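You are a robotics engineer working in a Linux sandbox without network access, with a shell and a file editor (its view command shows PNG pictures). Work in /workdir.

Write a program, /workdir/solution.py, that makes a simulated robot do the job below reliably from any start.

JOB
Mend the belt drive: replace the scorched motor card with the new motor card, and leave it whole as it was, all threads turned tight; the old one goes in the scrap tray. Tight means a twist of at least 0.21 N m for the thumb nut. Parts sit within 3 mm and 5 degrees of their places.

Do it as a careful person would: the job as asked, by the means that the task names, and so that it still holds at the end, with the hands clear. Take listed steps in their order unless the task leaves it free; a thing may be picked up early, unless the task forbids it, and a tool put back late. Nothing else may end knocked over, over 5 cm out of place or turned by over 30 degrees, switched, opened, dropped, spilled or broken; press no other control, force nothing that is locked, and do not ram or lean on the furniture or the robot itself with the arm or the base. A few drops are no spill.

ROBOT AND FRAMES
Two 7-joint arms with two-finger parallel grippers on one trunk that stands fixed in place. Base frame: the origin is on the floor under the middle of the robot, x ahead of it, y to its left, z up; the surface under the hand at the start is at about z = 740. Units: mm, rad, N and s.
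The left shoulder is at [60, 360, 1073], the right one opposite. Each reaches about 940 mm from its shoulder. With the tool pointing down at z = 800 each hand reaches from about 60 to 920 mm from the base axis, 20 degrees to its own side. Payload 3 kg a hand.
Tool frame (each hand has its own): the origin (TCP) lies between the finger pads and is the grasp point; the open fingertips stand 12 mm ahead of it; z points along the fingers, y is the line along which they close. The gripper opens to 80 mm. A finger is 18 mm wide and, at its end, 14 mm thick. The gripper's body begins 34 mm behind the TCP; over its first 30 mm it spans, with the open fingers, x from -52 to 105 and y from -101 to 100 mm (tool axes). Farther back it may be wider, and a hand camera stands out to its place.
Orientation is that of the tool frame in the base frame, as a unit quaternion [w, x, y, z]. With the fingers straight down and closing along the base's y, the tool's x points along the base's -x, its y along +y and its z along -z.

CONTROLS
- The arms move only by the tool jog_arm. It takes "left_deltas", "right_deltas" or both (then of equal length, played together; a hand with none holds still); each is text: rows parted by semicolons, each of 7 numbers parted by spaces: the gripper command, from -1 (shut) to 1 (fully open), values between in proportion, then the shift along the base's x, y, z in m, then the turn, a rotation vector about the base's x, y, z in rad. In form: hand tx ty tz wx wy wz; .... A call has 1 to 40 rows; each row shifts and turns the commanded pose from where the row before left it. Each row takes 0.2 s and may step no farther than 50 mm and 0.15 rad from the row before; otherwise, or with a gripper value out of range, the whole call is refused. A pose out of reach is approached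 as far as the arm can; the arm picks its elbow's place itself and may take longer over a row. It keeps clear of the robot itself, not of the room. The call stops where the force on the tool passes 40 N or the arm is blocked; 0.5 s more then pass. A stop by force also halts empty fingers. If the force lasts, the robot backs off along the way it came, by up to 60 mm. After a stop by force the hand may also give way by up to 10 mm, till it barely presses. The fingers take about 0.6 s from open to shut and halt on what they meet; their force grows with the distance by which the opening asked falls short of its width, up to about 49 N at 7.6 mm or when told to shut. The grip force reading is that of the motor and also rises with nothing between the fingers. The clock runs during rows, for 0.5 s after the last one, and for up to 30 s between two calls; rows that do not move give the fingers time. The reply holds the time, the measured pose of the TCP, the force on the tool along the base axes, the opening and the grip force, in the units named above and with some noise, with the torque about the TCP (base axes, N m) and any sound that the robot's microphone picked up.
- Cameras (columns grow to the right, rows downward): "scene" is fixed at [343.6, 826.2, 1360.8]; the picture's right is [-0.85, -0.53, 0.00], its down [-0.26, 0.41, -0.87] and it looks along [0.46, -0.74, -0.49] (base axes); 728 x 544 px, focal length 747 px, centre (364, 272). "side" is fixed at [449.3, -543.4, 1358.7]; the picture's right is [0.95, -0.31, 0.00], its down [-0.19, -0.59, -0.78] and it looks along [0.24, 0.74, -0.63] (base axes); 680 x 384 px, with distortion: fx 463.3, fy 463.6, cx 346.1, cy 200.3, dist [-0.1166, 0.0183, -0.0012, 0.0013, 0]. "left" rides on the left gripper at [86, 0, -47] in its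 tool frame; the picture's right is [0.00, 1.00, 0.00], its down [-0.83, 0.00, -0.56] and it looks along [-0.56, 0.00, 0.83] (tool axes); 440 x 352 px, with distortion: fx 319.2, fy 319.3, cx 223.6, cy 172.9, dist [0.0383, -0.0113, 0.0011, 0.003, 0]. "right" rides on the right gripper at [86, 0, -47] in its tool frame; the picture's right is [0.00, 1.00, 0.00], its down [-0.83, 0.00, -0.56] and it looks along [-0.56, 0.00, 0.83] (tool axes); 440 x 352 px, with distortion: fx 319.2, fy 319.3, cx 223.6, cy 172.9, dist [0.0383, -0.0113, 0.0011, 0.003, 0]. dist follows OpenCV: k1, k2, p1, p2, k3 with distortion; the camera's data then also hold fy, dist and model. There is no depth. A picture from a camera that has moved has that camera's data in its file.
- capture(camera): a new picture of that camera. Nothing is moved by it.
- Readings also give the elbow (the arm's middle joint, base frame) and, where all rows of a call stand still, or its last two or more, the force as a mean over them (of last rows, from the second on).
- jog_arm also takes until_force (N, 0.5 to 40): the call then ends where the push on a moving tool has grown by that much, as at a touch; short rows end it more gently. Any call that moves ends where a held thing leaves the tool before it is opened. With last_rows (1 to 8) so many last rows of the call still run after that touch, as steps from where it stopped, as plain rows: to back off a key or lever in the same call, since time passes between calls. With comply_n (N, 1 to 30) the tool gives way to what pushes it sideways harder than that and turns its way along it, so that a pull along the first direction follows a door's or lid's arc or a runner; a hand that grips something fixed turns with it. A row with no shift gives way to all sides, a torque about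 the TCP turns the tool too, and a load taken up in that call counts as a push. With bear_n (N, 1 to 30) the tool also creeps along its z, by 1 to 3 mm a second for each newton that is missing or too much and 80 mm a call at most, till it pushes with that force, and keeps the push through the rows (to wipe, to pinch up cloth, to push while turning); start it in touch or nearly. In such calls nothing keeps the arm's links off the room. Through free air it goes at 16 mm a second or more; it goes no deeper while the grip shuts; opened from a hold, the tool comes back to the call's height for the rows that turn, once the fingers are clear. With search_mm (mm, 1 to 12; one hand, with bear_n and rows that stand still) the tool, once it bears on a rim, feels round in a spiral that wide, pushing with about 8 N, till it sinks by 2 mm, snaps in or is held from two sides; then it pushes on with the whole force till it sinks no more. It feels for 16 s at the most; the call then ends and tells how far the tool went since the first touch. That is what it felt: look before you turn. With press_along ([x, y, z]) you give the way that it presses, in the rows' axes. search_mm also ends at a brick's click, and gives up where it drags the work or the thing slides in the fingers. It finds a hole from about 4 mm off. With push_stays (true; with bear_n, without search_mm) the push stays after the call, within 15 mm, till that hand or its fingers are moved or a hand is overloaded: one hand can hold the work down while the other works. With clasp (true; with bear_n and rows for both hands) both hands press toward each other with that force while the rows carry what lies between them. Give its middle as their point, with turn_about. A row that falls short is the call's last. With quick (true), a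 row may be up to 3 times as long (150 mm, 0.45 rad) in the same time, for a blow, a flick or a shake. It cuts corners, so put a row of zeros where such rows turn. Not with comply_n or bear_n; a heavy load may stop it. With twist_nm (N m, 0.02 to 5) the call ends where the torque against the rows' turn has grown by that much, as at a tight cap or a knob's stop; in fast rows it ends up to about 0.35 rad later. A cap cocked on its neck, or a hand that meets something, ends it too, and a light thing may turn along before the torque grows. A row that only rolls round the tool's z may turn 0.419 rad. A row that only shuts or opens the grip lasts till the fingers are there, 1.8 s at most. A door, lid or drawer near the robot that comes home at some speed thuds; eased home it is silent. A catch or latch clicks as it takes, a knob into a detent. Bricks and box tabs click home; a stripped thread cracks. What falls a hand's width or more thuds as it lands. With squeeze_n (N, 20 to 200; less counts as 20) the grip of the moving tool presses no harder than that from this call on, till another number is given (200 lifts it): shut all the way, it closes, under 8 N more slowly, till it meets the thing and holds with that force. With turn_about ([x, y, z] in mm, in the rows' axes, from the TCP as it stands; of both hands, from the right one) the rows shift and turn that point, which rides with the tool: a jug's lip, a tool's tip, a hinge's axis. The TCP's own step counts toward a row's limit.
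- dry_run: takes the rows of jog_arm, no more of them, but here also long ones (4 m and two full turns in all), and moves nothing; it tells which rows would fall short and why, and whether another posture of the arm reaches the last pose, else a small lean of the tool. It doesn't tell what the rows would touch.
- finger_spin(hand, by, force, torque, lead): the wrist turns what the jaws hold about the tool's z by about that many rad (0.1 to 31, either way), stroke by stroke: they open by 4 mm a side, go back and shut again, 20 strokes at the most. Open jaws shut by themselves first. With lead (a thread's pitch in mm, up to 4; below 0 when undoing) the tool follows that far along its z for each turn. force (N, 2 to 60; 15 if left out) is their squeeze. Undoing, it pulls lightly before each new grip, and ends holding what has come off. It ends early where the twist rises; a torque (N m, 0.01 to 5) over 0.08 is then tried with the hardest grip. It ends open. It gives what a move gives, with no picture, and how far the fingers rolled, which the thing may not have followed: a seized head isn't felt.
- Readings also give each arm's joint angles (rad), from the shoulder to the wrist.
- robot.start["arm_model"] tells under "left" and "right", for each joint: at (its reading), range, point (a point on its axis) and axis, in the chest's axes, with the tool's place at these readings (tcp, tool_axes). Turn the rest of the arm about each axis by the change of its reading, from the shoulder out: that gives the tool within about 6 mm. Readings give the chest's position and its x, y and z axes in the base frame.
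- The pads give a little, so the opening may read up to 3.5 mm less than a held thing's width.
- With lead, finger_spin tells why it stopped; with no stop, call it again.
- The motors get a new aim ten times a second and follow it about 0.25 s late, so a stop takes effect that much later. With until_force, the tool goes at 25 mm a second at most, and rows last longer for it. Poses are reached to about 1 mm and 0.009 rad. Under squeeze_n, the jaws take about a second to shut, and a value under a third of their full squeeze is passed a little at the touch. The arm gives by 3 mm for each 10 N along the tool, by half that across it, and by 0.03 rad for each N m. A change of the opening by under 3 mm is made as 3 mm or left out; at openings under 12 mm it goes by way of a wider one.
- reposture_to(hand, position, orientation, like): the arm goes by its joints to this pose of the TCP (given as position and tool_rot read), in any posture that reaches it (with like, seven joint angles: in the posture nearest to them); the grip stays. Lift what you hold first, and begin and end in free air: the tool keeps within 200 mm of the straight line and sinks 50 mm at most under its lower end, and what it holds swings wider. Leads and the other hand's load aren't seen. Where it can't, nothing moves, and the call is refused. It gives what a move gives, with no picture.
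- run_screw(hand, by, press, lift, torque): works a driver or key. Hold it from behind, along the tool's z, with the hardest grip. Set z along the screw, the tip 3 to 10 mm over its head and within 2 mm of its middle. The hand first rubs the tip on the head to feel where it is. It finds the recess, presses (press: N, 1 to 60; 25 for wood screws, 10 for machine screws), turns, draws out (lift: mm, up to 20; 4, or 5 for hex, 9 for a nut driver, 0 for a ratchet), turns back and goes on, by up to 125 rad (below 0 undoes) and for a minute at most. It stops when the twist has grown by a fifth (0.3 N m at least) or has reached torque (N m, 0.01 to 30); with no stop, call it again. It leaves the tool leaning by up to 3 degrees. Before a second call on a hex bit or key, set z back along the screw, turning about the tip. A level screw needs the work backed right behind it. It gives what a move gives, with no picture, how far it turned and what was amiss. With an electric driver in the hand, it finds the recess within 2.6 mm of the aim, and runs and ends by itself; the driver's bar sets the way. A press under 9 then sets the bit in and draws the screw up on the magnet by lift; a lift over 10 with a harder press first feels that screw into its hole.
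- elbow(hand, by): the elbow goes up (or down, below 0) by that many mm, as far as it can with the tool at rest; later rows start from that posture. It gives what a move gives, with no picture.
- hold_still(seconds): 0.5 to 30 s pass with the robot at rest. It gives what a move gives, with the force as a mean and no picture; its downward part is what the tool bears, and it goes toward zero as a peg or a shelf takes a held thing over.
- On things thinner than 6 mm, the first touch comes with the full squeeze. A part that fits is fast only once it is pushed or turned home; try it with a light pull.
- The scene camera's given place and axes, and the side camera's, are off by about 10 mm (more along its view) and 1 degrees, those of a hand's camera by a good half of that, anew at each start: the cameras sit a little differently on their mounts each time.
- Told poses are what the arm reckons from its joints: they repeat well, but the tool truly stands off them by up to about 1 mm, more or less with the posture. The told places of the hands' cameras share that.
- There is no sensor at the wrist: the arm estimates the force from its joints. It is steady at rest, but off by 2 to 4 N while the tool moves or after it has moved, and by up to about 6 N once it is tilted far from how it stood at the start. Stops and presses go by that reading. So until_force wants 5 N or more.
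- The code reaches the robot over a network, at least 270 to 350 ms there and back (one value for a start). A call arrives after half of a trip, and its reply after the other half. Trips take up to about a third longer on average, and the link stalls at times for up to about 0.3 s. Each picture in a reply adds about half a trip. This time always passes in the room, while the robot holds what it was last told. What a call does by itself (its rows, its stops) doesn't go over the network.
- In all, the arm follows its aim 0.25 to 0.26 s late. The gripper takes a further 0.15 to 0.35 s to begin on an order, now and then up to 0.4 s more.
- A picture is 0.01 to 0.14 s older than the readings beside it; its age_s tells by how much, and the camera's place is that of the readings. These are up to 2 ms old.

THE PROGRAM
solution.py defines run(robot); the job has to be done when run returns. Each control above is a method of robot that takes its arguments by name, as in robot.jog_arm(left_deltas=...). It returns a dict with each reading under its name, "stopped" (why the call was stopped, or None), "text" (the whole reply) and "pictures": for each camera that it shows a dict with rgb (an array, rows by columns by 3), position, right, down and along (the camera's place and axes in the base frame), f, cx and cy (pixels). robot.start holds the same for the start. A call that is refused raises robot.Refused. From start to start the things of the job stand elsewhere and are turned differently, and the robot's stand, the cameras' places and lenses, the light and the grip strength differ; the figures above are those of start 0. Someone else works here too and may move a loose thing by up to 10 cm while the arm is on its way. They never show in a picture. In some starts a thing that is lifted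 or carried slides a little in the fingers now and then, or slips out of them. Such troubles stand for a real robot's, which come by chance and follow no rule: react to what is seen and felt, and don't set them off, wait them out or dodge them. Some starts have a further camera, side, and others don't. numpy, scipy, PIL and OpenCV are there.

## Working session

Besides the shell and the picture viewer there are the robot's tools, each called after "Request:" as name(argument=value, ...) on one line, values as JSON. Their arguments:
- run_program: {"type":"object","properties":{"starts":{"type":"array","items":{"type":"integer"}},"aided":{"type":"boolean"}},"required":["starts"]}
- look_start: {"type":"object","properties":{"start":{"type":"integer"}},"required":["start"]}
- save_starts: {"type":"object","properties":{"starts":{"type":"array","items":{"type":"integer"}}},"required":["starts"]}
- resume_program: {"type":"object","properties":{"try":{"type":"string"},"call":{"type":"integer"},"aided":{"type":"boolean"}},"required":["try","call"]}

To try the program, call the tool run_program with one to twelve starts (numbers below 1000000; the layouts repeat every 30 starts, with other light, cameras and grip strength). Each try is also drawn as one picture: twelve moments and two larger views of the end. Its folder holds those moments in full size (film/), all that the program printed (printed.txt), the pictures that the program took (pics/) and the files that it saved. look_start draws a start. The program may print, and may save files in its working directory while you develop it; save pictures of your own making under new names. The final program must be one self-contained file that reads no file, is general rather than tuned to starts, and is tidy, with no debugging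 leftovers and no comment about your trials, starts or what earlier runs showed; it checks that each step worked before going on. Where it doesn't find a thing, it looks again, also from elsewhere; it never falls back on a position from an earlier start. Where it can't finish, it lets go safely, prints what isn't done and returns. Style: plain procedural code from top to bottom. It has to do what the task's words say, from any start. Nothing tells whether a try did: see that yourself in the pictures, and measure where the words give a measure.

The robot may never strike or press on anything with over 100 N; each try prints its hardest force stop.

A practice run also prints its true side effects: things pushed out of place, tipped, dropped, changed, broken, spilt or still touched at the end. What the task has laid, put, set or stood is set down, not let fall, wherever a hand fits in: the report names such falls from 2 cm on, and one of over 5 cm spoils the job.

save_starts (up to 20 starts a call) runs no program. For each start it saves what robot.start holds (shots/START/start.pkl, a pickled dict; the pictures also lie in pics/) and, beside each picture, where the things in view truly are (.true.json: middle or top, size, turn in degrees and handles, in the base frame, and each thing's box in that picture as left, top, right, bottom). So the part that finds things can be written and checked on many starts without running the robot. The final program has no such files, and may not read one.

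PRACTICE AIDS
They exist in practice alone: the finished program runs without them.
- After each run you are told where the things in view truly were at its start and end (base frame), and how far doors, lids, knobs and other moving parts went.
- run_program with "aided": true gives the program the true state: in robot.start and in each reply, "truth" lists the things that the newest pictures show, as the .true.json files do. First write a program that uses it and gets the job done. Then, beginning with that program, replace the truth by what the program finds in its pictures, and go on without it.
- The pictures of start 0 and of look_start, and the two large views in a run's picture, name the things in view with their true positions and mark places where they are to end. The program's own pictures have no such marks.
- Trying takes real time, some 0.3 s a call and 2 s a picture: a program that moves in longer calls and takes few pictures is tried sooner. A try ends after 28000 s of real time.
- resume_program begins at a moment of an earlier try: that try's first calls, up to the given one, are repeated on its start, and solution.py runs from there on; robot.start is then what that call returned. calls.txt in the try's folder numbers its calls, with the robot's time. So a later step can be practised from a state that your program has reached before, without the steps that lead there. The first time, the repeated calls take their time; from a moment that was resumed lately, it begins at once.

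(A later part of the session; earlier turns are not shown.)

```bash
cd /workdir && cat dev/t12.py && cat dev/off.py && cat src/a_geom.py src/b_parts.py
```

```text
exec(open('/workdir/dev/off.py').read())
items=pickle.load(open('/workdir/dev/carditems.pkl','rb'))
cnt={}; bad=[]
for run,n,l in items:
    if run<'020': continue
    cnt[run]=cnt.get(run,0)+1
    if cnt[run]>7: continue
    try: v=pv(run,n,False)
    except Exception as e: continue
    hand=v['hand']; hold=held[hand]
    if not hold or 'grip' not in hold: continue
    def place(view,x): return inv(camera(view)) @ view['tool'] @ nudge(x) @ inv(hold['grip'])
    m=match_card_ends(v,place(v,np.zeros(6)))
    s=solve([v],[m],place,np.zeros(6),np.array([1,.01,10,.01,1,.01])) if m else None
    t=[t for t in v['rec']['truth'] or [] if t['name']==('motor card' if 'new' in l else 'scorched motor card')]
    T=v['tool']@nudge(s if m else np.zeros(6))@inv(hold['grip'])
    e=(centre_of(hold['thing']['shape'],T)-t[0]['centre']) if t else np.zeros(3)
    flag= m is None or np.abs(s).max()>2
    if flag: print(run,n,l[6:14],s if m is None else s[[0,2,4]].round(1),'err',e.round(1),'tilt %.1f'%tilt_of(T),t and t[0]['tilt'])
    bad.append(flag)
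print(len(bad),sum(bad))
print({k:{h:w.round(2) for h,w in v.items()} for k,v in list(_wb.items())[-8:]})
exec(open('/workdir/dev/s4.py').read())
_w=open('/workdir/dev/wrap.py').read(); exec(_w[_w.index('def _apply_state'):_w.index('def _restore')])
def st(run,k): _apply_state(pickle.load(open(f'/workdir/runs/{run}/state{k:02d}.pkl','rb')))
_wb={}
def wb(run):
    s=run.split('start')[1]
    if s not in _wb:
        white_balance.clear()
        for d in sorted(glob.glob(f'/workdir/runs/*_start{s}'))[::-1]:
            try: P=[pickle.load(open(f'{d}/p{n:03d}.pkl','rb')) for n in (1,2)]
            except Exception: continue
            if 'survey' in P[0].get('who',''):
                for p in P: make_view(p['hand'],p['pic'],None,80)
                break
        _wb[s]=dict(white_balance)
    white_balance.update(_wb[s])
def pv(run,n,mask=True):
    wb(run)
    p=pickle.load(open(f'/workdir/runs/{run}/p{n:03d}.pkl','rb')); _apply_state(p['state'])
    v=make_view(p['hand'],p['pic'],p.get('tool'),p['opening'],held[p['hand']] if mask else None); v['tool']=p.get('tool',v['told']@inv(MOUNT)); v['p']=p['pic']; v['rec']=p; return v
from contextlib import suppress
from itertools import islice, product

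import cv2
import numpy as np
from scipy.spatial.transform import Rotation

# ---------------------------------------------------------------- frames (4 x 4, mm, degrees)


def frame(x=0.0, y=0.0, z=0.0, yaw=0.0, pitch=0.0, roll=0.0):
    T = np.eye(4)
    T[:3, :3] = Rotation.from_euler('ZYX', [yaw, pitch, roll], degrees=True).as_matrix()
    T[:3, 3] = x, y, z
    return T


def nudge(v):
    """The frame of a shift v[:3] and a rotation vector v[3:] in degrees."""
    T = np.eye(4)
    T[:3, :3] = cv2.Rodrigues(np.radians(np.asarray(v[3:6], float)))[0]
    T[:3, 3] = v[:3]
    return T


def inv(T):
    out = np.eye(4)
    out[:3, :3] = T[:3, :3].T
    out[:3, 3] = -T[:3, :3].T @ T[:3, 3]
    return out


def unit(vector):
    return vector / max(np.linalg.norm(vector), 1e-9)


def apply(T, points):
    return np.asarray(points, float) @ T[:3, :3].T + T[:3, 3]


def moved(T, x=0.0, y=0.0, z=0.0):
    return frame(x, y, z) @ T


def at_height(T, z):
    return moved(T, z=z - T[2, 3])


def turned(T, rotation):
    """T turned about its own origin by a rotation vector in the base's axes."""
    return frame(*T[:3, 3]) @ nudge([0, 0, 0, *rotation]) @ frame(*-T[:3, 3]) @ T


def yaw_of(T):
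    return np.degrees(np.arctan2(T[1, 0], T[0, 0]))


def tilt_of(T):
    return np.degrees(np.arccos(np.clip(T[2, 2], -1, 1)))


def wrap(angle, period=360.0):
    return (angle + period / 2) % period - period / 2


def turn_between(A, B):
    return np.degrees(Rotation.from_matrix(B[:3, :3] @ A[:3, :3].T).as_rotvec())


def gap(A, B):
    """How far two frames lie apart, in mm and in degrees."""
    return np.linalg.norm(A[:3, 3] - B[:3, 3]), np.linalg.norm(turn_between(A, B))


def fingers_down(x=0.0, y=0.0, z=0.0, yaw=0.0, pitch=0.0):
    """A tool frame that points down. A positive pitch lifts the hand's camera."""
    return frame(x, y, z, yaw, pitch) @ np.diag([-1.0, 1.0, -1.0, 1.0])


# ---------------------------------------------------------------- solid models

OTHER, GREEN, STEEL, BLUE, YELLOW, DARK, LIGHT, RED = range(8)


def prism(outline, low, high, colour, edges=True):
    outline = np.asarray(outline, float)
    n = len(outline)
    side = np.roll(outline, -1, 0) - outline
    normals = np.c_[side[:, 1], -side[:, 0], np.zeros(n)] / np.linalg.norm(side, axis=1)[:, None]
    normals = np.r_[normals, [[0, 0, -1], [0, 0, 1]]]
    corners = np.r_[np.c_[outline, np.full(n, low)], np.c_[outline, np.full(n, high)]]
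    offsets = (normals @ corners.T).max(1)
    return dict(corners=corners, normals=normals, offsets=offsets, colour=colour, edges=edges,
                flat=high - low < 0.1)


def box(x, y, length, width, low, high, colour, edges=True):
    signs = np.array([[-1, -1], [1, -1], [1, 1], [-1, 1]])
    return prism([x, y] + signs * [length / 2, width / 2], low, high, colour, edges)


def cylinder(x, y, diameter, low, high, colour, edges=True):
    a = np.arange(20) * np.pi / 10
    return prism([x, y] + np.c_[np.cos(a), np.sin(a)] * diameter * 0.503, low, high, colour, edges)


def shifted(solids, x=0.0, y=0.0, z=0.0):
    return [dict(s, corners=s['corners'] + [x, y, z], offsets=s['offsets'] + s['normals'] @ [x, y, z])
            for s in solids]


def model(solids, spacing=3.0):
    """Solids with points sampled along their edges; seams within one colour are left out."""
    rows = []
    for s in solids:
        n = len(s['corners']) // 2
        for i in range(n if s['edges'] else 0):
            j = (i + 1) % n
            lines = [(n + i, n + j, i, n + 1)]
            if not s['flat']:
                lines += [(i, j, i, n), (j, n + j, i, j)]
            for a, b, face_a, face_b in lines:
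                start, run = s['corners'][a], s['corners'][b] - s['corners'][a]
                length = np.linalg.norm(run)
                count = max(1, int(length / spacing))
                normal_a, normal_b = s['normals'][face_a], s['normals'][face_b]
                points = start + np.outer((np.arange(count) + 0.5) / count, run)
                seam = np.zeros(count, bool)
                for other in solids:
                    if other is not s and other['colour'] == s['colour'] and not s['flat']:
                        for step in (normal_a - normal_b, normal_b - normal_a):
                            depth = (points + 0.1 * step) @ other['normals'].T - other['offsets']
                            seam |= (depth < 0).all(1)
                outward = normal_a if s['flat'] else normal_a + normal_b
                if s['flat']:
                    normal_a = normal_b
                kind = s['flat'] or normal_a @ normal_b < 0.7, s['flat'], s['colour']
                rows += [np.r_[p, run / length, normal_a, normal_b, outward, kind] for p in points[~seam]]
    rows = np.array(rows)
    return dict(solids=solids, points=rows[:, :3], tangents=rows[:, 3:6], normal_a=rows[:, 6:9],
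                normal_b=rows[:, 9:12], outward=rows[:, 12:15], sharp=rows[:, 15] > 0, mark=rows[:, 16] > 0,
                colour=rows[:, 17], corners=np.concatenate([s['corners'] for s in solids]))


def centre_of(shape, T):
    return apply(T, (shape['corners'].min(0) + shape['corners'].max(0)) / 2)


def lowest(shape, T):
    return apply(T, shape['corners'])[:, 2].min()


def laid_at(shape, T, x, y, z):
    """The shape, turned as in T, with its centre over x, y and its lowest point at the height z."""
    return moved(T, *([x, y] - centre_of(shape, T)[:2]), z - lowest(shape, T))


def hidden(points, eye, solids):
    """Which of the points the solids hide from the eye."""
    result = np.zeros(len(points), bool)
    for s in solids:
        if s['flat']:
            continue
        room = s['offsets'] - 0.15 - s['normals'] @ eye
        rate = (points - eye) @ s['normals'].T
        rate = np.where(np.abs(rate) < 1e-9, 1e-9, rate)
        t = room / rate
        enter = np.where(rate < 0, t, 0).max(1)
        leave = np.where(rate > 0, t, 1).min(1)
        result |= np.maximum(enter, 0) < np.minimum(leave, 1)
    return result


# ---------------------------------------------------------------- the parts, each with z = 0 at its foot

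TABLE = 740.0
HEIGHT_DOUBT = 0.3
STUD_X, STUD_TOP = 77.0, 141.0
COVER_Z, NUT_Z, PLATE_Z, FILTER_Z, COMB_Z, CARD_Z = 48.0, 130.0, 92.0, 109.0, 64.0, 15.0
COMB_X, HOLDER_Z = 42.0, 5.0


def card_solids(colour):
    tops = [box(x, 0, length, 2.2, 53.4, 58.6, colour) for x, length in ((-59.3, 18.6), (0, 68), (59.3, 18.6))]
    board, tab = box(0, 0, 137.2, 2.2, 7, 53.5, colour), box(0, 0, 32, 10, 56.4, 72, colour)
    return [board, tab, box(0, 0, 80, 1.6, 0, 7, YELLOW)] + tops


NUT = [cylinder(0, 0, 28, 4, 16.3, YELLOW), cylinder(0, 0, 6, 17, 17, DARK)]
NUT_BOSS = [cylinder(0, 0, 14, 0.3, 4, YELLOW), cylinder(0, 0, 6, 0, 0.3, DARK)]
COVER = [box(0, 0, 180, 122, 0, 82, STEEL), box(0, 0, 50, 14, 96, 108, DARK, False),
         box(0, 0, 46, 8, 82, 96, DARK, False)]
COVER += [box(7 * i, y, 3, 32, 82.05, 82.05, DARK) for i in range(-6, 7) for y in (-33.5, 33.5)]
FILTER = [box(0, 0, 58, 58, 0, 14, LIGHT), box(0, 0, 48, 48, 14.05, 14.05, DARK)]
PLATE = [box(0, 0, 170, 100, 0, 2.3, LIGHT), box(0, 0, 50, 50, 2.3, 20.6, DARK)]
COMB = [box(0, 0, 14, 84, 0.2, 19.3, YELLOW)]
COMB_SLITS = [box(0, y, width, slit, 0, depth, YELLOW)
              for y in (-30, 0, 30) for width, slit, depth in ((14, 5.5, 0.2), (14.6, 3, 9.5))]
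CARD = card_solids(BLUE)
HOLDER = [box(0, 0, 160, 48, 0, 11, DARK), box(0, -16, 71, 12.4, 11.05, 11.05, LIGHT)]
HOLDER += [box(x, 0, 14, 16, 11, 24, DARK, False) for x in (-59, 59)]
TRAY = [box(0, 0, 184, 114, 0, 4, RED, False)] + [box(x, 0, 3, 104, 0, 25, RED) for x in (-93.5, 93.5)]
TRAY += [box(0, y, 174, 3, 0, 25, RED) for y in (-58.5, 58.5)]
BASE = [box(0, 0, 180, 122, 0, 48, LIGHT)]
CLOSED = BASE + shifted(COVER, z=COVER_Z) + shifted(NUT, -STUD_X, 0, NUT_Z) + shifted(NUT, STUD_X, 0, NUT_Z)
CHASSIS = [box(0, y, 180, 2.7, 0, 46, LIGHT) for y in (-59.65, 59.65)]
CHASSIS += [box(x, 0, 14.6, 109.4, 46, PLATE_Z, LIGHT) for x in (-77.4, 77.4)]
CHASSIS += shifted(card_solids(RED), 0, -30, CARD_Z) + shifted(card_solids(GREEN), 0, 30, CARD_Z)

STUDS = [cylinder(x, 0, 5.8, PLATE_Z, STUD_TOP, LIGHT) for x in (-STUD_X, STUD_X)]
HAND = [box(-8.5, 0, 87, 202, -130, -34, LIGHT), box(70, 0, 70, 50, -80, -34, DARK),
        box(0, 0, 120, 120, -270, -130, LIGHT)]


def part(name, solids, colours, underside=(), **traits):
    """A thing of the job.

    Grip is the tool's frame in the part's, seat the part's frame in the drive's. From entry above its seat the part
    is guided in, and unpressed it rests that much above it. Of a glossy part, which mirrors the bench, the camera can
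    only tell how far it has sunk in the fingers.
    Set aside, it stands at its place on the bench or at its perch on another thing; hold is the hand and grip for it.
    Once it has fallen, it may lie in any of its postures, and is taken by a handle: a point, an axis and a width.
    """
    plain = dict(period=180, squeeze=200, hands=('left', 'right'), rests=0.0, glossy=False, postures=[frame()])
    return dict(plain, name=name, shape=model(solids), all_round=model(solids + list(underside)), colours=colours,
                pose=None, on=None, place=None, hold=None, fallen=False, barred=[]) | traits


def rolled(*angles):
    return [frame(roll=angle) for angle in angles]


X, Y, Z = np.eye(3)
drive = part('drive', CLOSED, [STEEL], grip=fingers_down(z=148), opening=40, width=13.8)
holder = part('card holder', HOLDER + shifted(CARD, z=HOLDER_Z), [BLUE])
tray = part('scrap tray', TRAY, [RED])
nuts = [part('thumb nut', NUT, [YELLOW], NUT_BOSS, period=15, grip=fingers_down(z=15), opening=42, width=26.7,
             glossy=True, on=drive, seat=frame(x, 0, NUT_Z), entry=15, rests=6.0, hands=('left',),
             hold=('left', fingers_down(z=15)), perch=frame(47 * np.sign(x), 0, 82),
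             postures=rolled(0, 90, -90, 180), handles=[(10 * Z, X, 26.7)], tight=False, tries=0)
        for x in (-STUD_X, STUD_X)]
cover = part('cover', COVER, [STEEL], grip=fingers_down(z=100), opening=40, width=13.8,
             on=drive, seat=frame(z=COVER_Z), entry=53, handles=[(102 * Z, Y, 13.8), (102 * Z, X, 49.7)])
air_filter = part('air filter', FILTER, [LIGHT, DARK], period=90, grip=fingers_down(z=13), opening=76, width=57.5,
                  squeeze=25, on=drive, seat=frame(z=FILTER_Z), entry=10,
                  postures=rolled(0, 90, -90), handles=[(y * Y + 7 * Z, X, 57.5) for y in (0, 18, -18)])
plate = part('fan plate', PLATE, [LIGHT, DARK], grip=fingers_down(z=17), opening=70, width=49.7,
             on=drive, seat=frame(z=PLATE_Z), entry=54, handles=[(13 * Z, Y, 49.7), (13 * Z, X, 49.7)])
combs = [part('card comb', COMB, [YELLOW], COMB_SLITS, grip=fingers_down(0, -19, 23, -90, 22), opening=19, width=13.2,
              on=drive, seat=frame(x, 0, COMB_Z), entry=15,
              postures=rolled(0, 90, -90, 180) + [frame(pitch=90), frame(pitch=-90)],
              handles=[(y * Y + 10 * Z, axis, width) for y in (0, 19, 36) for axis, width in ((X, 13.2), (Z, 18.8))])
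         for x in (-COMB_X, COMB_X)]
old_card, new_card = (part(name, CARD, [BLUE], grip=fingers_down(z=67, pitch=10), opening=16, width=9.5,
                           on=on, seat=frame(z=CARD_Z), perch=frame(z=HOLDER_Z), entry=82, rests=5.7,
                           postures=rolled(0, 86, -86, 108, -108, 65, -65),
                           handles=[(69 * Z, X, 31.5), (67 * Z, Y, 9.5)])
                      for name, on in (('scorched card', drive), ('new card', holder)))
CASING = nuts + [cover, air_filter, plate] + combs
PARKING_ORDER = [cover, plate, air_filter] + combs
THINGS = CASING + [old_card, new_card, drive, holder, tray]


def rest_on(thing, carrier):
    """Notes that the thing is now in or on the carrier, or (None) on its own, and how drive and holder then look."""
    thing['on'] = carrier
    closed = cover['on'] is drive
    solids = BASE + STUDS if closed else CHASSIS + STUDS
    for t in nuts + [cover] if closed else THINGS:
        if t['on'] is drive:
            solids = solids + shifted(t['shape']['solids'], *t['seat'][:3, 3])
    drive['shape'] = model(solids)
    stocked = new_card['on'] is holder
    holder.update(shape=model(HOLDER + shifted(CARD, z=HOLDER_Z) * stocked), colours=[BLUE if stocked else DARK])


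def whereabouts(thing):
    if thing['on'] is None:
        return thing['pose']
    return whereabouts(thing['on']) @ thing['seat' if thing['on'] is drive else 'perch']
```

```bash
cd /workdir && cat src/c_vision.py
```

```text
# ---------------------------------------------------------------- pictures

MOUNT = np.array([[0, -0.8262, -0.5633, 86.0], [1, 0, 0, 0], [0, -0.5633, 0.8262, -47.0], [0, 0, 0, 1]])
mount_error = {'left': np.eye(4), 'right': np.eye(4)}
calibrated = {'left': False, 'right': False}
MAT = np.array([0.38, 1.0, 0.72])
white_balance = {}


def make_view(hand, picture, tool, opening, load=None):
    told = np.eye(4)
    told[:3] = np.c_[picture['right'], picture['down'], picture['along'], picture['position']]
    told[:3, :3] = Rotation.from_matrix(told[:3, :3]).as_matrix()
    rgb = cv2.GaussianBlur(picture['rgb'].astype(np.float32), (0, 0), 0.7)
    if hand not in white_balance:  # a camera's first picture is of the bench, whose green mat shows its colour cast
        mat = rgb[classify(rgb) == GREEN].sum(0, float) + MAT
        white_balance[hand] = (MAT * mat[1] / mat).astype(np.float32)
    rgb *= white_balance[hand]
    return dict(hand=hand, told=told, tool=tool, opening=opening, load=load, rgb=rgb,
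                colours=classify(rgb), focal=np.array([picture['f'], picture.get('fy', picture['f'])]),
                centre=np.array([picture['cx'], picture['cy']]), dist=picture.get('dist', np.zeros(5)))


def classify(rgb):
    r, g, b = np.moveaxis(cv2.GaussianBlur(rgb, (0, 0), 0.7) + 4, 2, 0)
    brightest = np.maximum(np.maximum(r, g), b)
    colours = np.where(brightest < 105, DARK, LIGHT).astype(np.uint8)
    colours[(g > 1.5 * r) & (g > 1.1 * b) & (g > 24)] = GREEN
    colours[(b > 1.3 * r) & (b > 1.05 * g) & (b > 45)] = STEEL
    colours[(b > 2.0 * r) & (b > 1.55 * g) & (b > 45)] = BLUE
    colours[(r > 1.5 * b) & (g > 1.3 * b) & (r > 0.85 * g) & (r > 50)] = YELLOW
    colours[(r > 1.6 * g) & (r > 1.6 * b) & (r > 50)] = RED
    return colours


def camera(view):
    return view['told'] @ mount_error[view['hand']]


def pixels(view, points):
    """Where points, given in the camera's frame, show in the picture."""
    xy = np.clip(points[..., :2] / np.maximum(points[..., 2:], 1.0), -1.6, 1.6)
    x, y = xy[..., 0], xy[..., 1]
    k1, k2, p1, p2, k3 = view['dist']
    r = x * x + y * y
    scale = 1 + r * (k1 + r * (k2 + r * k3))
    bent = np.stack([x * scale + 2 * p1 * x * y + p2 * (r + 2 * x * x),
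                     y * scale + 2 * p2 * x * y + p1 * (r + 2 * y * y)], -1)
    return bent * view['focal'] + view['centre']


def on_plane(view, uv, z):
    """The points at height z that these pixels show."""
    flat = (np.asarray(uv, float).reshape(-1, 1, 2) - view['centre']) / view['focal']
    xy = cv2.undistortPoints(flat, np.eye(3), np.asarray(view['dist'], float)).reshape(-1, 2)
    C = camera(view)
    rays = np.c_[xy, np.ones(len(xy))] @ C[:3, :3].T
    return C[:3, 3] + rays * ((z - C[2, 3]) / np.minimum(rays[:, 2], -1e-3))[:, None]


def in_picture(view, uv, margin=0.0):
    height, width = view['colours'].shape
    return ((uv >= margin) & (uv <= [width - 1 - margin, height - 1 - margin])).all(-1)


def finger_mask(view):
    """The pixels that the hand's own fingers, and the load between them, may cover."""
    key = 'fingers', mount_error[view['hand']].tobytes()
    if key not in view:
        spare = 1.5 if calibrated[view['hand']] else 11.0
        mask = np.zeros(view['colours'].shape, np.uint8)
        to_camera = inv(camera(view)) @ view['tool']
        for side in (-1, 1):
            for thick, wide, back, tip in ((15, 19, -14, 12), (26, 22, -36, -12)):
                corners = box(0, side * (view['opening'] + thick) / 2, wide + 2 * spare, thick + 2 * spare,
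                              back, tip + spare, DARK)['corners']
                uv = pixels(view, apply(to_camera, corners))
                cv2.fillConvexPoly(mask, cv2.convexHull(np.round(uv).astype(np.int32)), 1)
        if view['load']:
            load = render(view, view['load']['thing']['shape'], to_camera @ view['load']['grasp']) < 255
            mask |= cv2.dilate(load.astype(np.uint8), np.ones((15, 15), np.uint8))
        view[key] = mask > 0
    return view[key]


def open_to_view(view, uv, margin=0.0):
    ok = in_picture(view, uv, margin)
    at = np.round(uv[ok]).astype(int)
    ok[ok] = ~finger_mask(view)[at[:, 1], at[:, 0]]
    return ok


# ---------------------------------------------------------------- fitting a model to a picture's edges


def match_edges(view, shape, to_camera, reach):
    """For each edge point of the model in sight, the picture's edge across it within reach (mm)."""
    eye = inv(to_camera)[:3, 3]
    points = shape['points']
    front_a = ((eye - points) * shape['normal_a']).sum(1) > 0
    front_b = ((eye - points) * shape['normal_b']).sum(1) > 0
    rim = front_a != front_b
    index = np.flatnonzero((rim | (front_a & shape['sharp'])) & ~(shape['mark'] & (reach > 3.5)))
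    seen = apply(to_camera, points[index])
    index = index[open_to_view(view, pixels(view, seen), 3) & (seen[:, 2] > 15)]
    index = index[~hidden(points[index], eye, shape['solids'])]
    points = points[index]
    seen = apply(to_camera, points)
    uv = pixels(view, seen)
    if len(points) == 0:
        return dict(points=points, across=uv, target=uv, weight=np.zeros(0), span=np.zeros(0), count=0)
    along = pixels(view, apply(to_camera, points + 0.5 * shape['tangents'][index])) - uv
    along /= np.linalg.norm(along, axis=1)[:, None] + 1e-9
    across = along[:, ::-1] * [1, -1]
    outward = pixels(view, apply(to_camera, points + 0.5 * shape['outward'][index])) - uv
    across *= np.where((across * outward).sum(1) < 0, -1, 1)[:, None]
    span = np.clip(reach * view['focal'][0] / seen[:, 2], 1.5, 30)
    limit = np.ceil(span.max()) + 2.5
    steps = np.arange(-limit, limit + 0.1, 0.5)
    at = (uv[:, None] + steps[:, None] * across[:, None]).astype(np.float32)
    profile = sum(cv2.remap(view['rgb'], at + (slide * along[:, None]).astype(np.float32), None, cv2.INTER_LINEAR,
                            borderMode=cv2.BORDER_REPLICATE) for slide in (-1.2, 0, 1.2)) / 3
    own = cv2.remap(view['colours'], at, None, cv2.INTER_NEAREST) == shape['colour'][index, None]
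    change = profile[:, 4:] - profile[:, :-4]
    slope = np.linalg.norm(change, axis=2)
    before, peak, after, steps = slope[:, 2:-4], slope[:, 3:-3], slope[:, 4:-2], steps[5:-5]
    peaks = (peak >= before) & (peak > after) & (peak > 9) & (np.abs(steps) <= span[:, None])
    brighter_outside = change[:, 3:-3].sum(2) > 0
    peaks &= ~shape['mark'][index, None] | (brighter_outside == (shape['colour'][index, None] == DARK))
    merit = peaks * np.sqrt(peak) * np.exp(-(steps / span[:, None]) ** 2)
    merit *= 1 + rim[index, None] * (own[:, :-10] & ~own[:, 10:])
    best = merit.argmax(1)
    before, peak, after = (a[np.arange(len(best)), best] for a in (before, peak, after))
    offset = steps[best] + 0.25 * (before - after) / np.minimum(before - 2 * peak + after, -1e-3)
    found = peaks.any(1)
    return dict(points=points[found], across=across[found], target=(uv + offset[:, None] * across)[found],
                weight=np.minimum(peak[found] / 40, 1), span=span[found], count=len(points))


def misses(view, match, to_camera):
    return ((pixels(view, apply(to_camera, match['points'])) - match['target']) * match['across']).sum(1)


def solve(views, matches, place, x, sigma, slack=0.6, rounds=3):
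    """Robust least squares for x, with a prior of 0 +- sigma; place(view, x) is model to camera."""
    def residuals(x):
        return np.concatenate([misses(v, m, place(v, x)) for v, m in zip(views, matches)])

    weight = np.concatenate([m['weight'] for m in matches])
    tolerance = slack * np.concatenate([m['span'] for m in matches])
    for _ in range(rounds):
        r = residuals(x)
        J = np.stack([(residuals(x + 0.01 * e) - r) / 0.01 for e in np.eye(len(x))], 1)
        w = 0.5 * weight / (1 + (r / tolerance) ** 2) ** 2
        x = x - np.linalg.solve((J.T * w) @ J + np.diag(sigma ** -2.0), (J.T * w) @ r + x / sigma ** 2)
    return x


def fit(views, shape, place, sigma, reaches=(6, 4, 3, 2, 1), x=None):
    """Returns the fitted x and the share of the model's edges that the pictures then bear out."""
    sigma = np.asarray(sigma, float)
    x = np.zeros(len(sigma)) if x is None else x
    for reach in reaches:
        matches = [match_edges(v, shape, place(v, x), reach) for v in views]
        x = solve(views, matches, place, x, sigma)
    close = sum((np.abs(misses(v, m, place(v, x))) < 1.0).sum() for v, m in zip(views, matches))
    return x, close / max(sum(m['count'] for m in matches), 20)


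def fit_resting(views, shape, T, reaches=(6, 4, 3, 2, 1)):
    """Refines place and heading of a thing that rests on something level."""
    def pose(x):
        return frame(T[0, 3] + x[0], T[1, 3] + x[1], T[2, 3], x[2]) @ frame(*-T[:3, 3]) @ T

    x, quality = fit(views, shape, lambda v, x: inv(camera(v)) @ pose(x), [15, 15, 10], reaches)
    return pose(x), quality


def fit_free(views, shape, T, sigma=(10, 10, 10, 5, 5, 5), reaches=(6, 4, 3, 2, 1)):
    x, quality = fit(views, shape, lambda v, x: inv(camera(v)) @ T @ nudge(x), sigma, reaches)
    return T @ nudge(x), quality


def match_card_ends(view, to_camera):
    """Matches the foot's corner and the tab's shoulder of a card that is seen edge-on, or gives None."""
    points = np.array([[68.5, 0, 2], [16, 0, 57.4]]) * [np.sign(inv(to_camera)[0, 3]), 1, 1]
    uv = pixels(view, apply(to_camera, points))
    rows, columns = np.indices(view['colours'].shape)
    corridor = np.abs(columns - np.interp(rows, uv[:, 1], uv[:, 0])) < 26
    blue = ((view['colours'] == BLUE) & corridor).sum(1)
    bluish = (np.isin(view['colours'], (BLUE, STEEL)) & corridor).sum(1)
    tip, shoulder = np.round(uv[:, 1]).astype(int)
    corners = [r for r in range(max(tip - 40, 4), tip + 40) if bluish[r:r + 12].min() > 1 and not bluish[r - 4:r - 2].any()]
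    steps = [(blue[r:r + 4].mean() - blue[r - 4:r].mean(), r) for r in range(shoulder - 60, shoulder + 20)]
    if not corners or max(steps)[0] < 10:
        return None
    uv[:, 1] = corners[0] - 1.5, max(steps)[1] - 0.5
    return dict(points=points, across=np.array([[0, 1], [0, 1]]), target=uv, weight=np.full(2, 4), span=np.full(2, 99))


def calibrate(views, shape, poses):
    """Finds the camera's true seat on the hand from views of one thing, fitted in each view alone."""
    hand = views[0]['hand']
    matches = [match_edges(v, shape, inv(camera(v)) @ T, 1) for v, T in zip(views, poses)]
    middle = np.mean([T[:3, 3] for T in poses], 0)
    start = frame(middle[0], middle[1], TABLE, yaw_of(poses[0]))

    def pose(x):
        return start @ frame(x[6], x[7], x[8], x[9])

    def place(view, x):
        return inv(view['told'] @ nudge(x[:6])) @ pose(x)

    sigma = np.array([8, 8, 8, 1, 1, 1, 30, 30, HEIGHT_DOUBT, 5.0])
    x = solve(views, matches, place, np.zeros(10), sigma, 100, 4)
    x = solve(views, matches, place, x, sigma, 2, 4)
    x, quality = fit(views, shape, place, sigma, (1.5, 1), x)
    mount_error[hand] = nudge(x[:6])
    return pose(x), quality


# ---------------------------------------------------------------- searching a picture for a model


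def render(view, shape, to_camera, scale=1.0):
    """The colours that the model would show, 255 where it is not."""
    height, width = view['colours'].shape
    canvas = np.full((int(height * scale), int(width * scale)), 255, np.uint8)
    eye = inv(to_camera)[:3, 3]
    for s in sorted(shape['solids'], key=lambda s: s['corners'][:, 2].mean() * np.sign(eye[2])):
        seen = apply(to_camera, s['corners'])
        if seen[:, 2].min() > 5 and not (s['flat'] and eye[2] < s['corners'][0, 2]):
            hull = cv2.convexHull(np.round(pixels(view, seen) * scale * 8).astype(np.int32))
            cv2.fillConvexPoly(canvas, hull, int(s['colour']), shift=3)
    return canvas


LIKENESS = np.array([  # rows: the colour expected; columns: the colour seen
    [0, 0, 0, 0, 0, 0, 0, 0],
    [0, 1, 0, 0, 0, .3, 0, 0],
    [0, -1, 1, .4, -1, .1, -.5, -1],
    [0, -1, .5, 1, -.5, .2, -.3, -1],
    [0, -.4, -1, -1, 1, 0, .3, 0],
    [0, -.6, -.3, -.3, -1, 1, 0, -1],
    [0, -.6, -.6, -1, -.3, .2, 1, -1],
    [0, -1, -1, -1, -.5, -.3, -.5, 1]], np.float32)


def likeness(view, shape, T):
    """How well the picture's colours bear out the model there (1 at best), and how much of it is in sight."""
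    canvas = render(view, shape, inv(camera(view)) @ T)
    inside = (canvas < 255) & ~finger_mask(view)
    if inside.sum() < 30:
        return -1.0, 0.0
    outline = cv2.convexHull(pixels(view, apply(inv(camera(view)) @ T, shape['corners'])).astype(np.float32))
    seen = np.zeros(canvas.shape, np.uint8)
    cv2.fillConvexPoly(seen, outline.astype(np.int32), 1)
    share = (seen & ~finger_mask(view)).sum() / max(cv2.contourArea(outline), 1)
    return LIKENESS[canvas[inside], view['colours'][inside]].mean(), min(share, 1.0)


def slide_model(view, shape, T, radius, scale):
    """Slides the model's picture by up to radius (mm); returns the best score and the pose that goes with it."""
    to_camera = inv(camera(view)) @ T
    canvas = render(view, shape, to_camera, scale)
    if (canvas < 255).sum() < 12:
        return -1.0, T
    middle = shape['corners'].mean(0)
    seen = apply(to_camera, middle)
    pad = int(min(radius * view['focal'][0] * scale / seen[2], 60)) + 1
    rim = (cv2.dilate((canvas < 255).astype(np.uint8), np.ones((7, 7), np.uint8)) > 0) & (canvas == 255)
    left, top, width, height = cv2.boundingRect((rim | (canvas < 255)).astype(np.uint8))
    colours = np.where(finger_mask(view), OTHER, view['colours']).astype(np.uint8)
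    colours = cv2.resize(colours, canvas.shape[::-1], interpolation=cv2.INTER_NEAREST)
    colours = np.pad(colours, pad)[top:top + height + 2 * pad, left:left + width + 2 * pad]
    canvas, rim = (a[top:top + height, left:left + width] for a in (canvas, rim))
    shown = [c for c in np.unique(canvas) if c < 255]
    areas = np.array([(canvas == c).sum() for c in shown])
    score = 0.4 * cv2.matchTemplate(LIKENESS[GREEN][colours], (rim / max(rim.sum(), 1)).astype(np.float32),
                                    cv2.TM_CCORR)
    for c, area, part in zip(shown, areas, np.sqrt(areas) / np.sqrt(areas).sum()):
        score += cv2.matchTemplate(LIKENESS[c][colours], (canvas == c).astype(np.float32), cv2.TM_CCORR) * part / area
    row, column = np.unravel_index(score.argmax(), score.shape)
    middle = apply(T, middle)
    there = on_plane(view, pixels(view, seen) + (np.array([column, row]) - pad) / scale, middle[2])[0]
    return score.max(), moved(T, *(there - middle))


def search(view, shape, guesses, radius, keep=3):
    """The best of the guessed poses of a resting thing, slid into place and fitted: (pose, quality)."""
    size = np.ptp(shape['corners'], axis=0).max()
    tried = []
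    for T in guesses:
        distance = np.linalg.norm(T[:3, 3] - camera(view)[:3, 3])
        scale = min(1.0, 90 * distance / (size * view['focal'][0]))
        tried.append((*slide_model(view, shape, T, radius, scale), scale))
    best = None, -1.0
    for _, T, scale in sorted(tried, key=lambda t: -t[0])[:keep]:
        T = slide_model(view, shape, T, radius / 2, scale)[1]
        T, quality = fit_resting([view], shape, T)
        alike, share = likeness(view, shape, T)
        quality = np.sqrt(quality * max(alike, 0)) * min(1.0, share / 0.3)
        if quality > best[1]:
            best = T, quality
    return best


def blobs(view, wanted, z, least_area, most_area=np.inf):
    """Middles (at height z) of the patches of the wanted colours whose area (mm2) lies in these bounds."""
    mask = (np.isin(view['colours'], wanted) & ~finger_mask(view)).astype(np.uint8)
    mask = cv2.morphologyEx(mask, cv2.MORPH_CLOSE, np.ones((5, 5), np.uint8))
    mask = cv2.morphologyEx(mask, cv2.MORPH_OPEN, np.ones((3, 3), np.uint8))
    _, _, stats, centres = cv2.connectedComponentsWithStats(mask)
    found = []
    for area, centre in sorted(zip(stats[1:, 4], centres[1:]), key=lambda b: -b[0]):
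        point = on_plane(view, centre, z)[0]
        if least_area < area * (np.linalg.norm(point - camera(view)[:3, 3]) / view['focal'][0]) ** 2 < most_area:
            found.append(point)
    return found
```

```bash
cd /workdir && timeout 400 python dev/t10.py 030_start72 030_start73 030_start74 030_start76 030_start77 030_start80 2>&1 | tail -15 | cut -c1-220
```

```text
262 50.366981506347656
```

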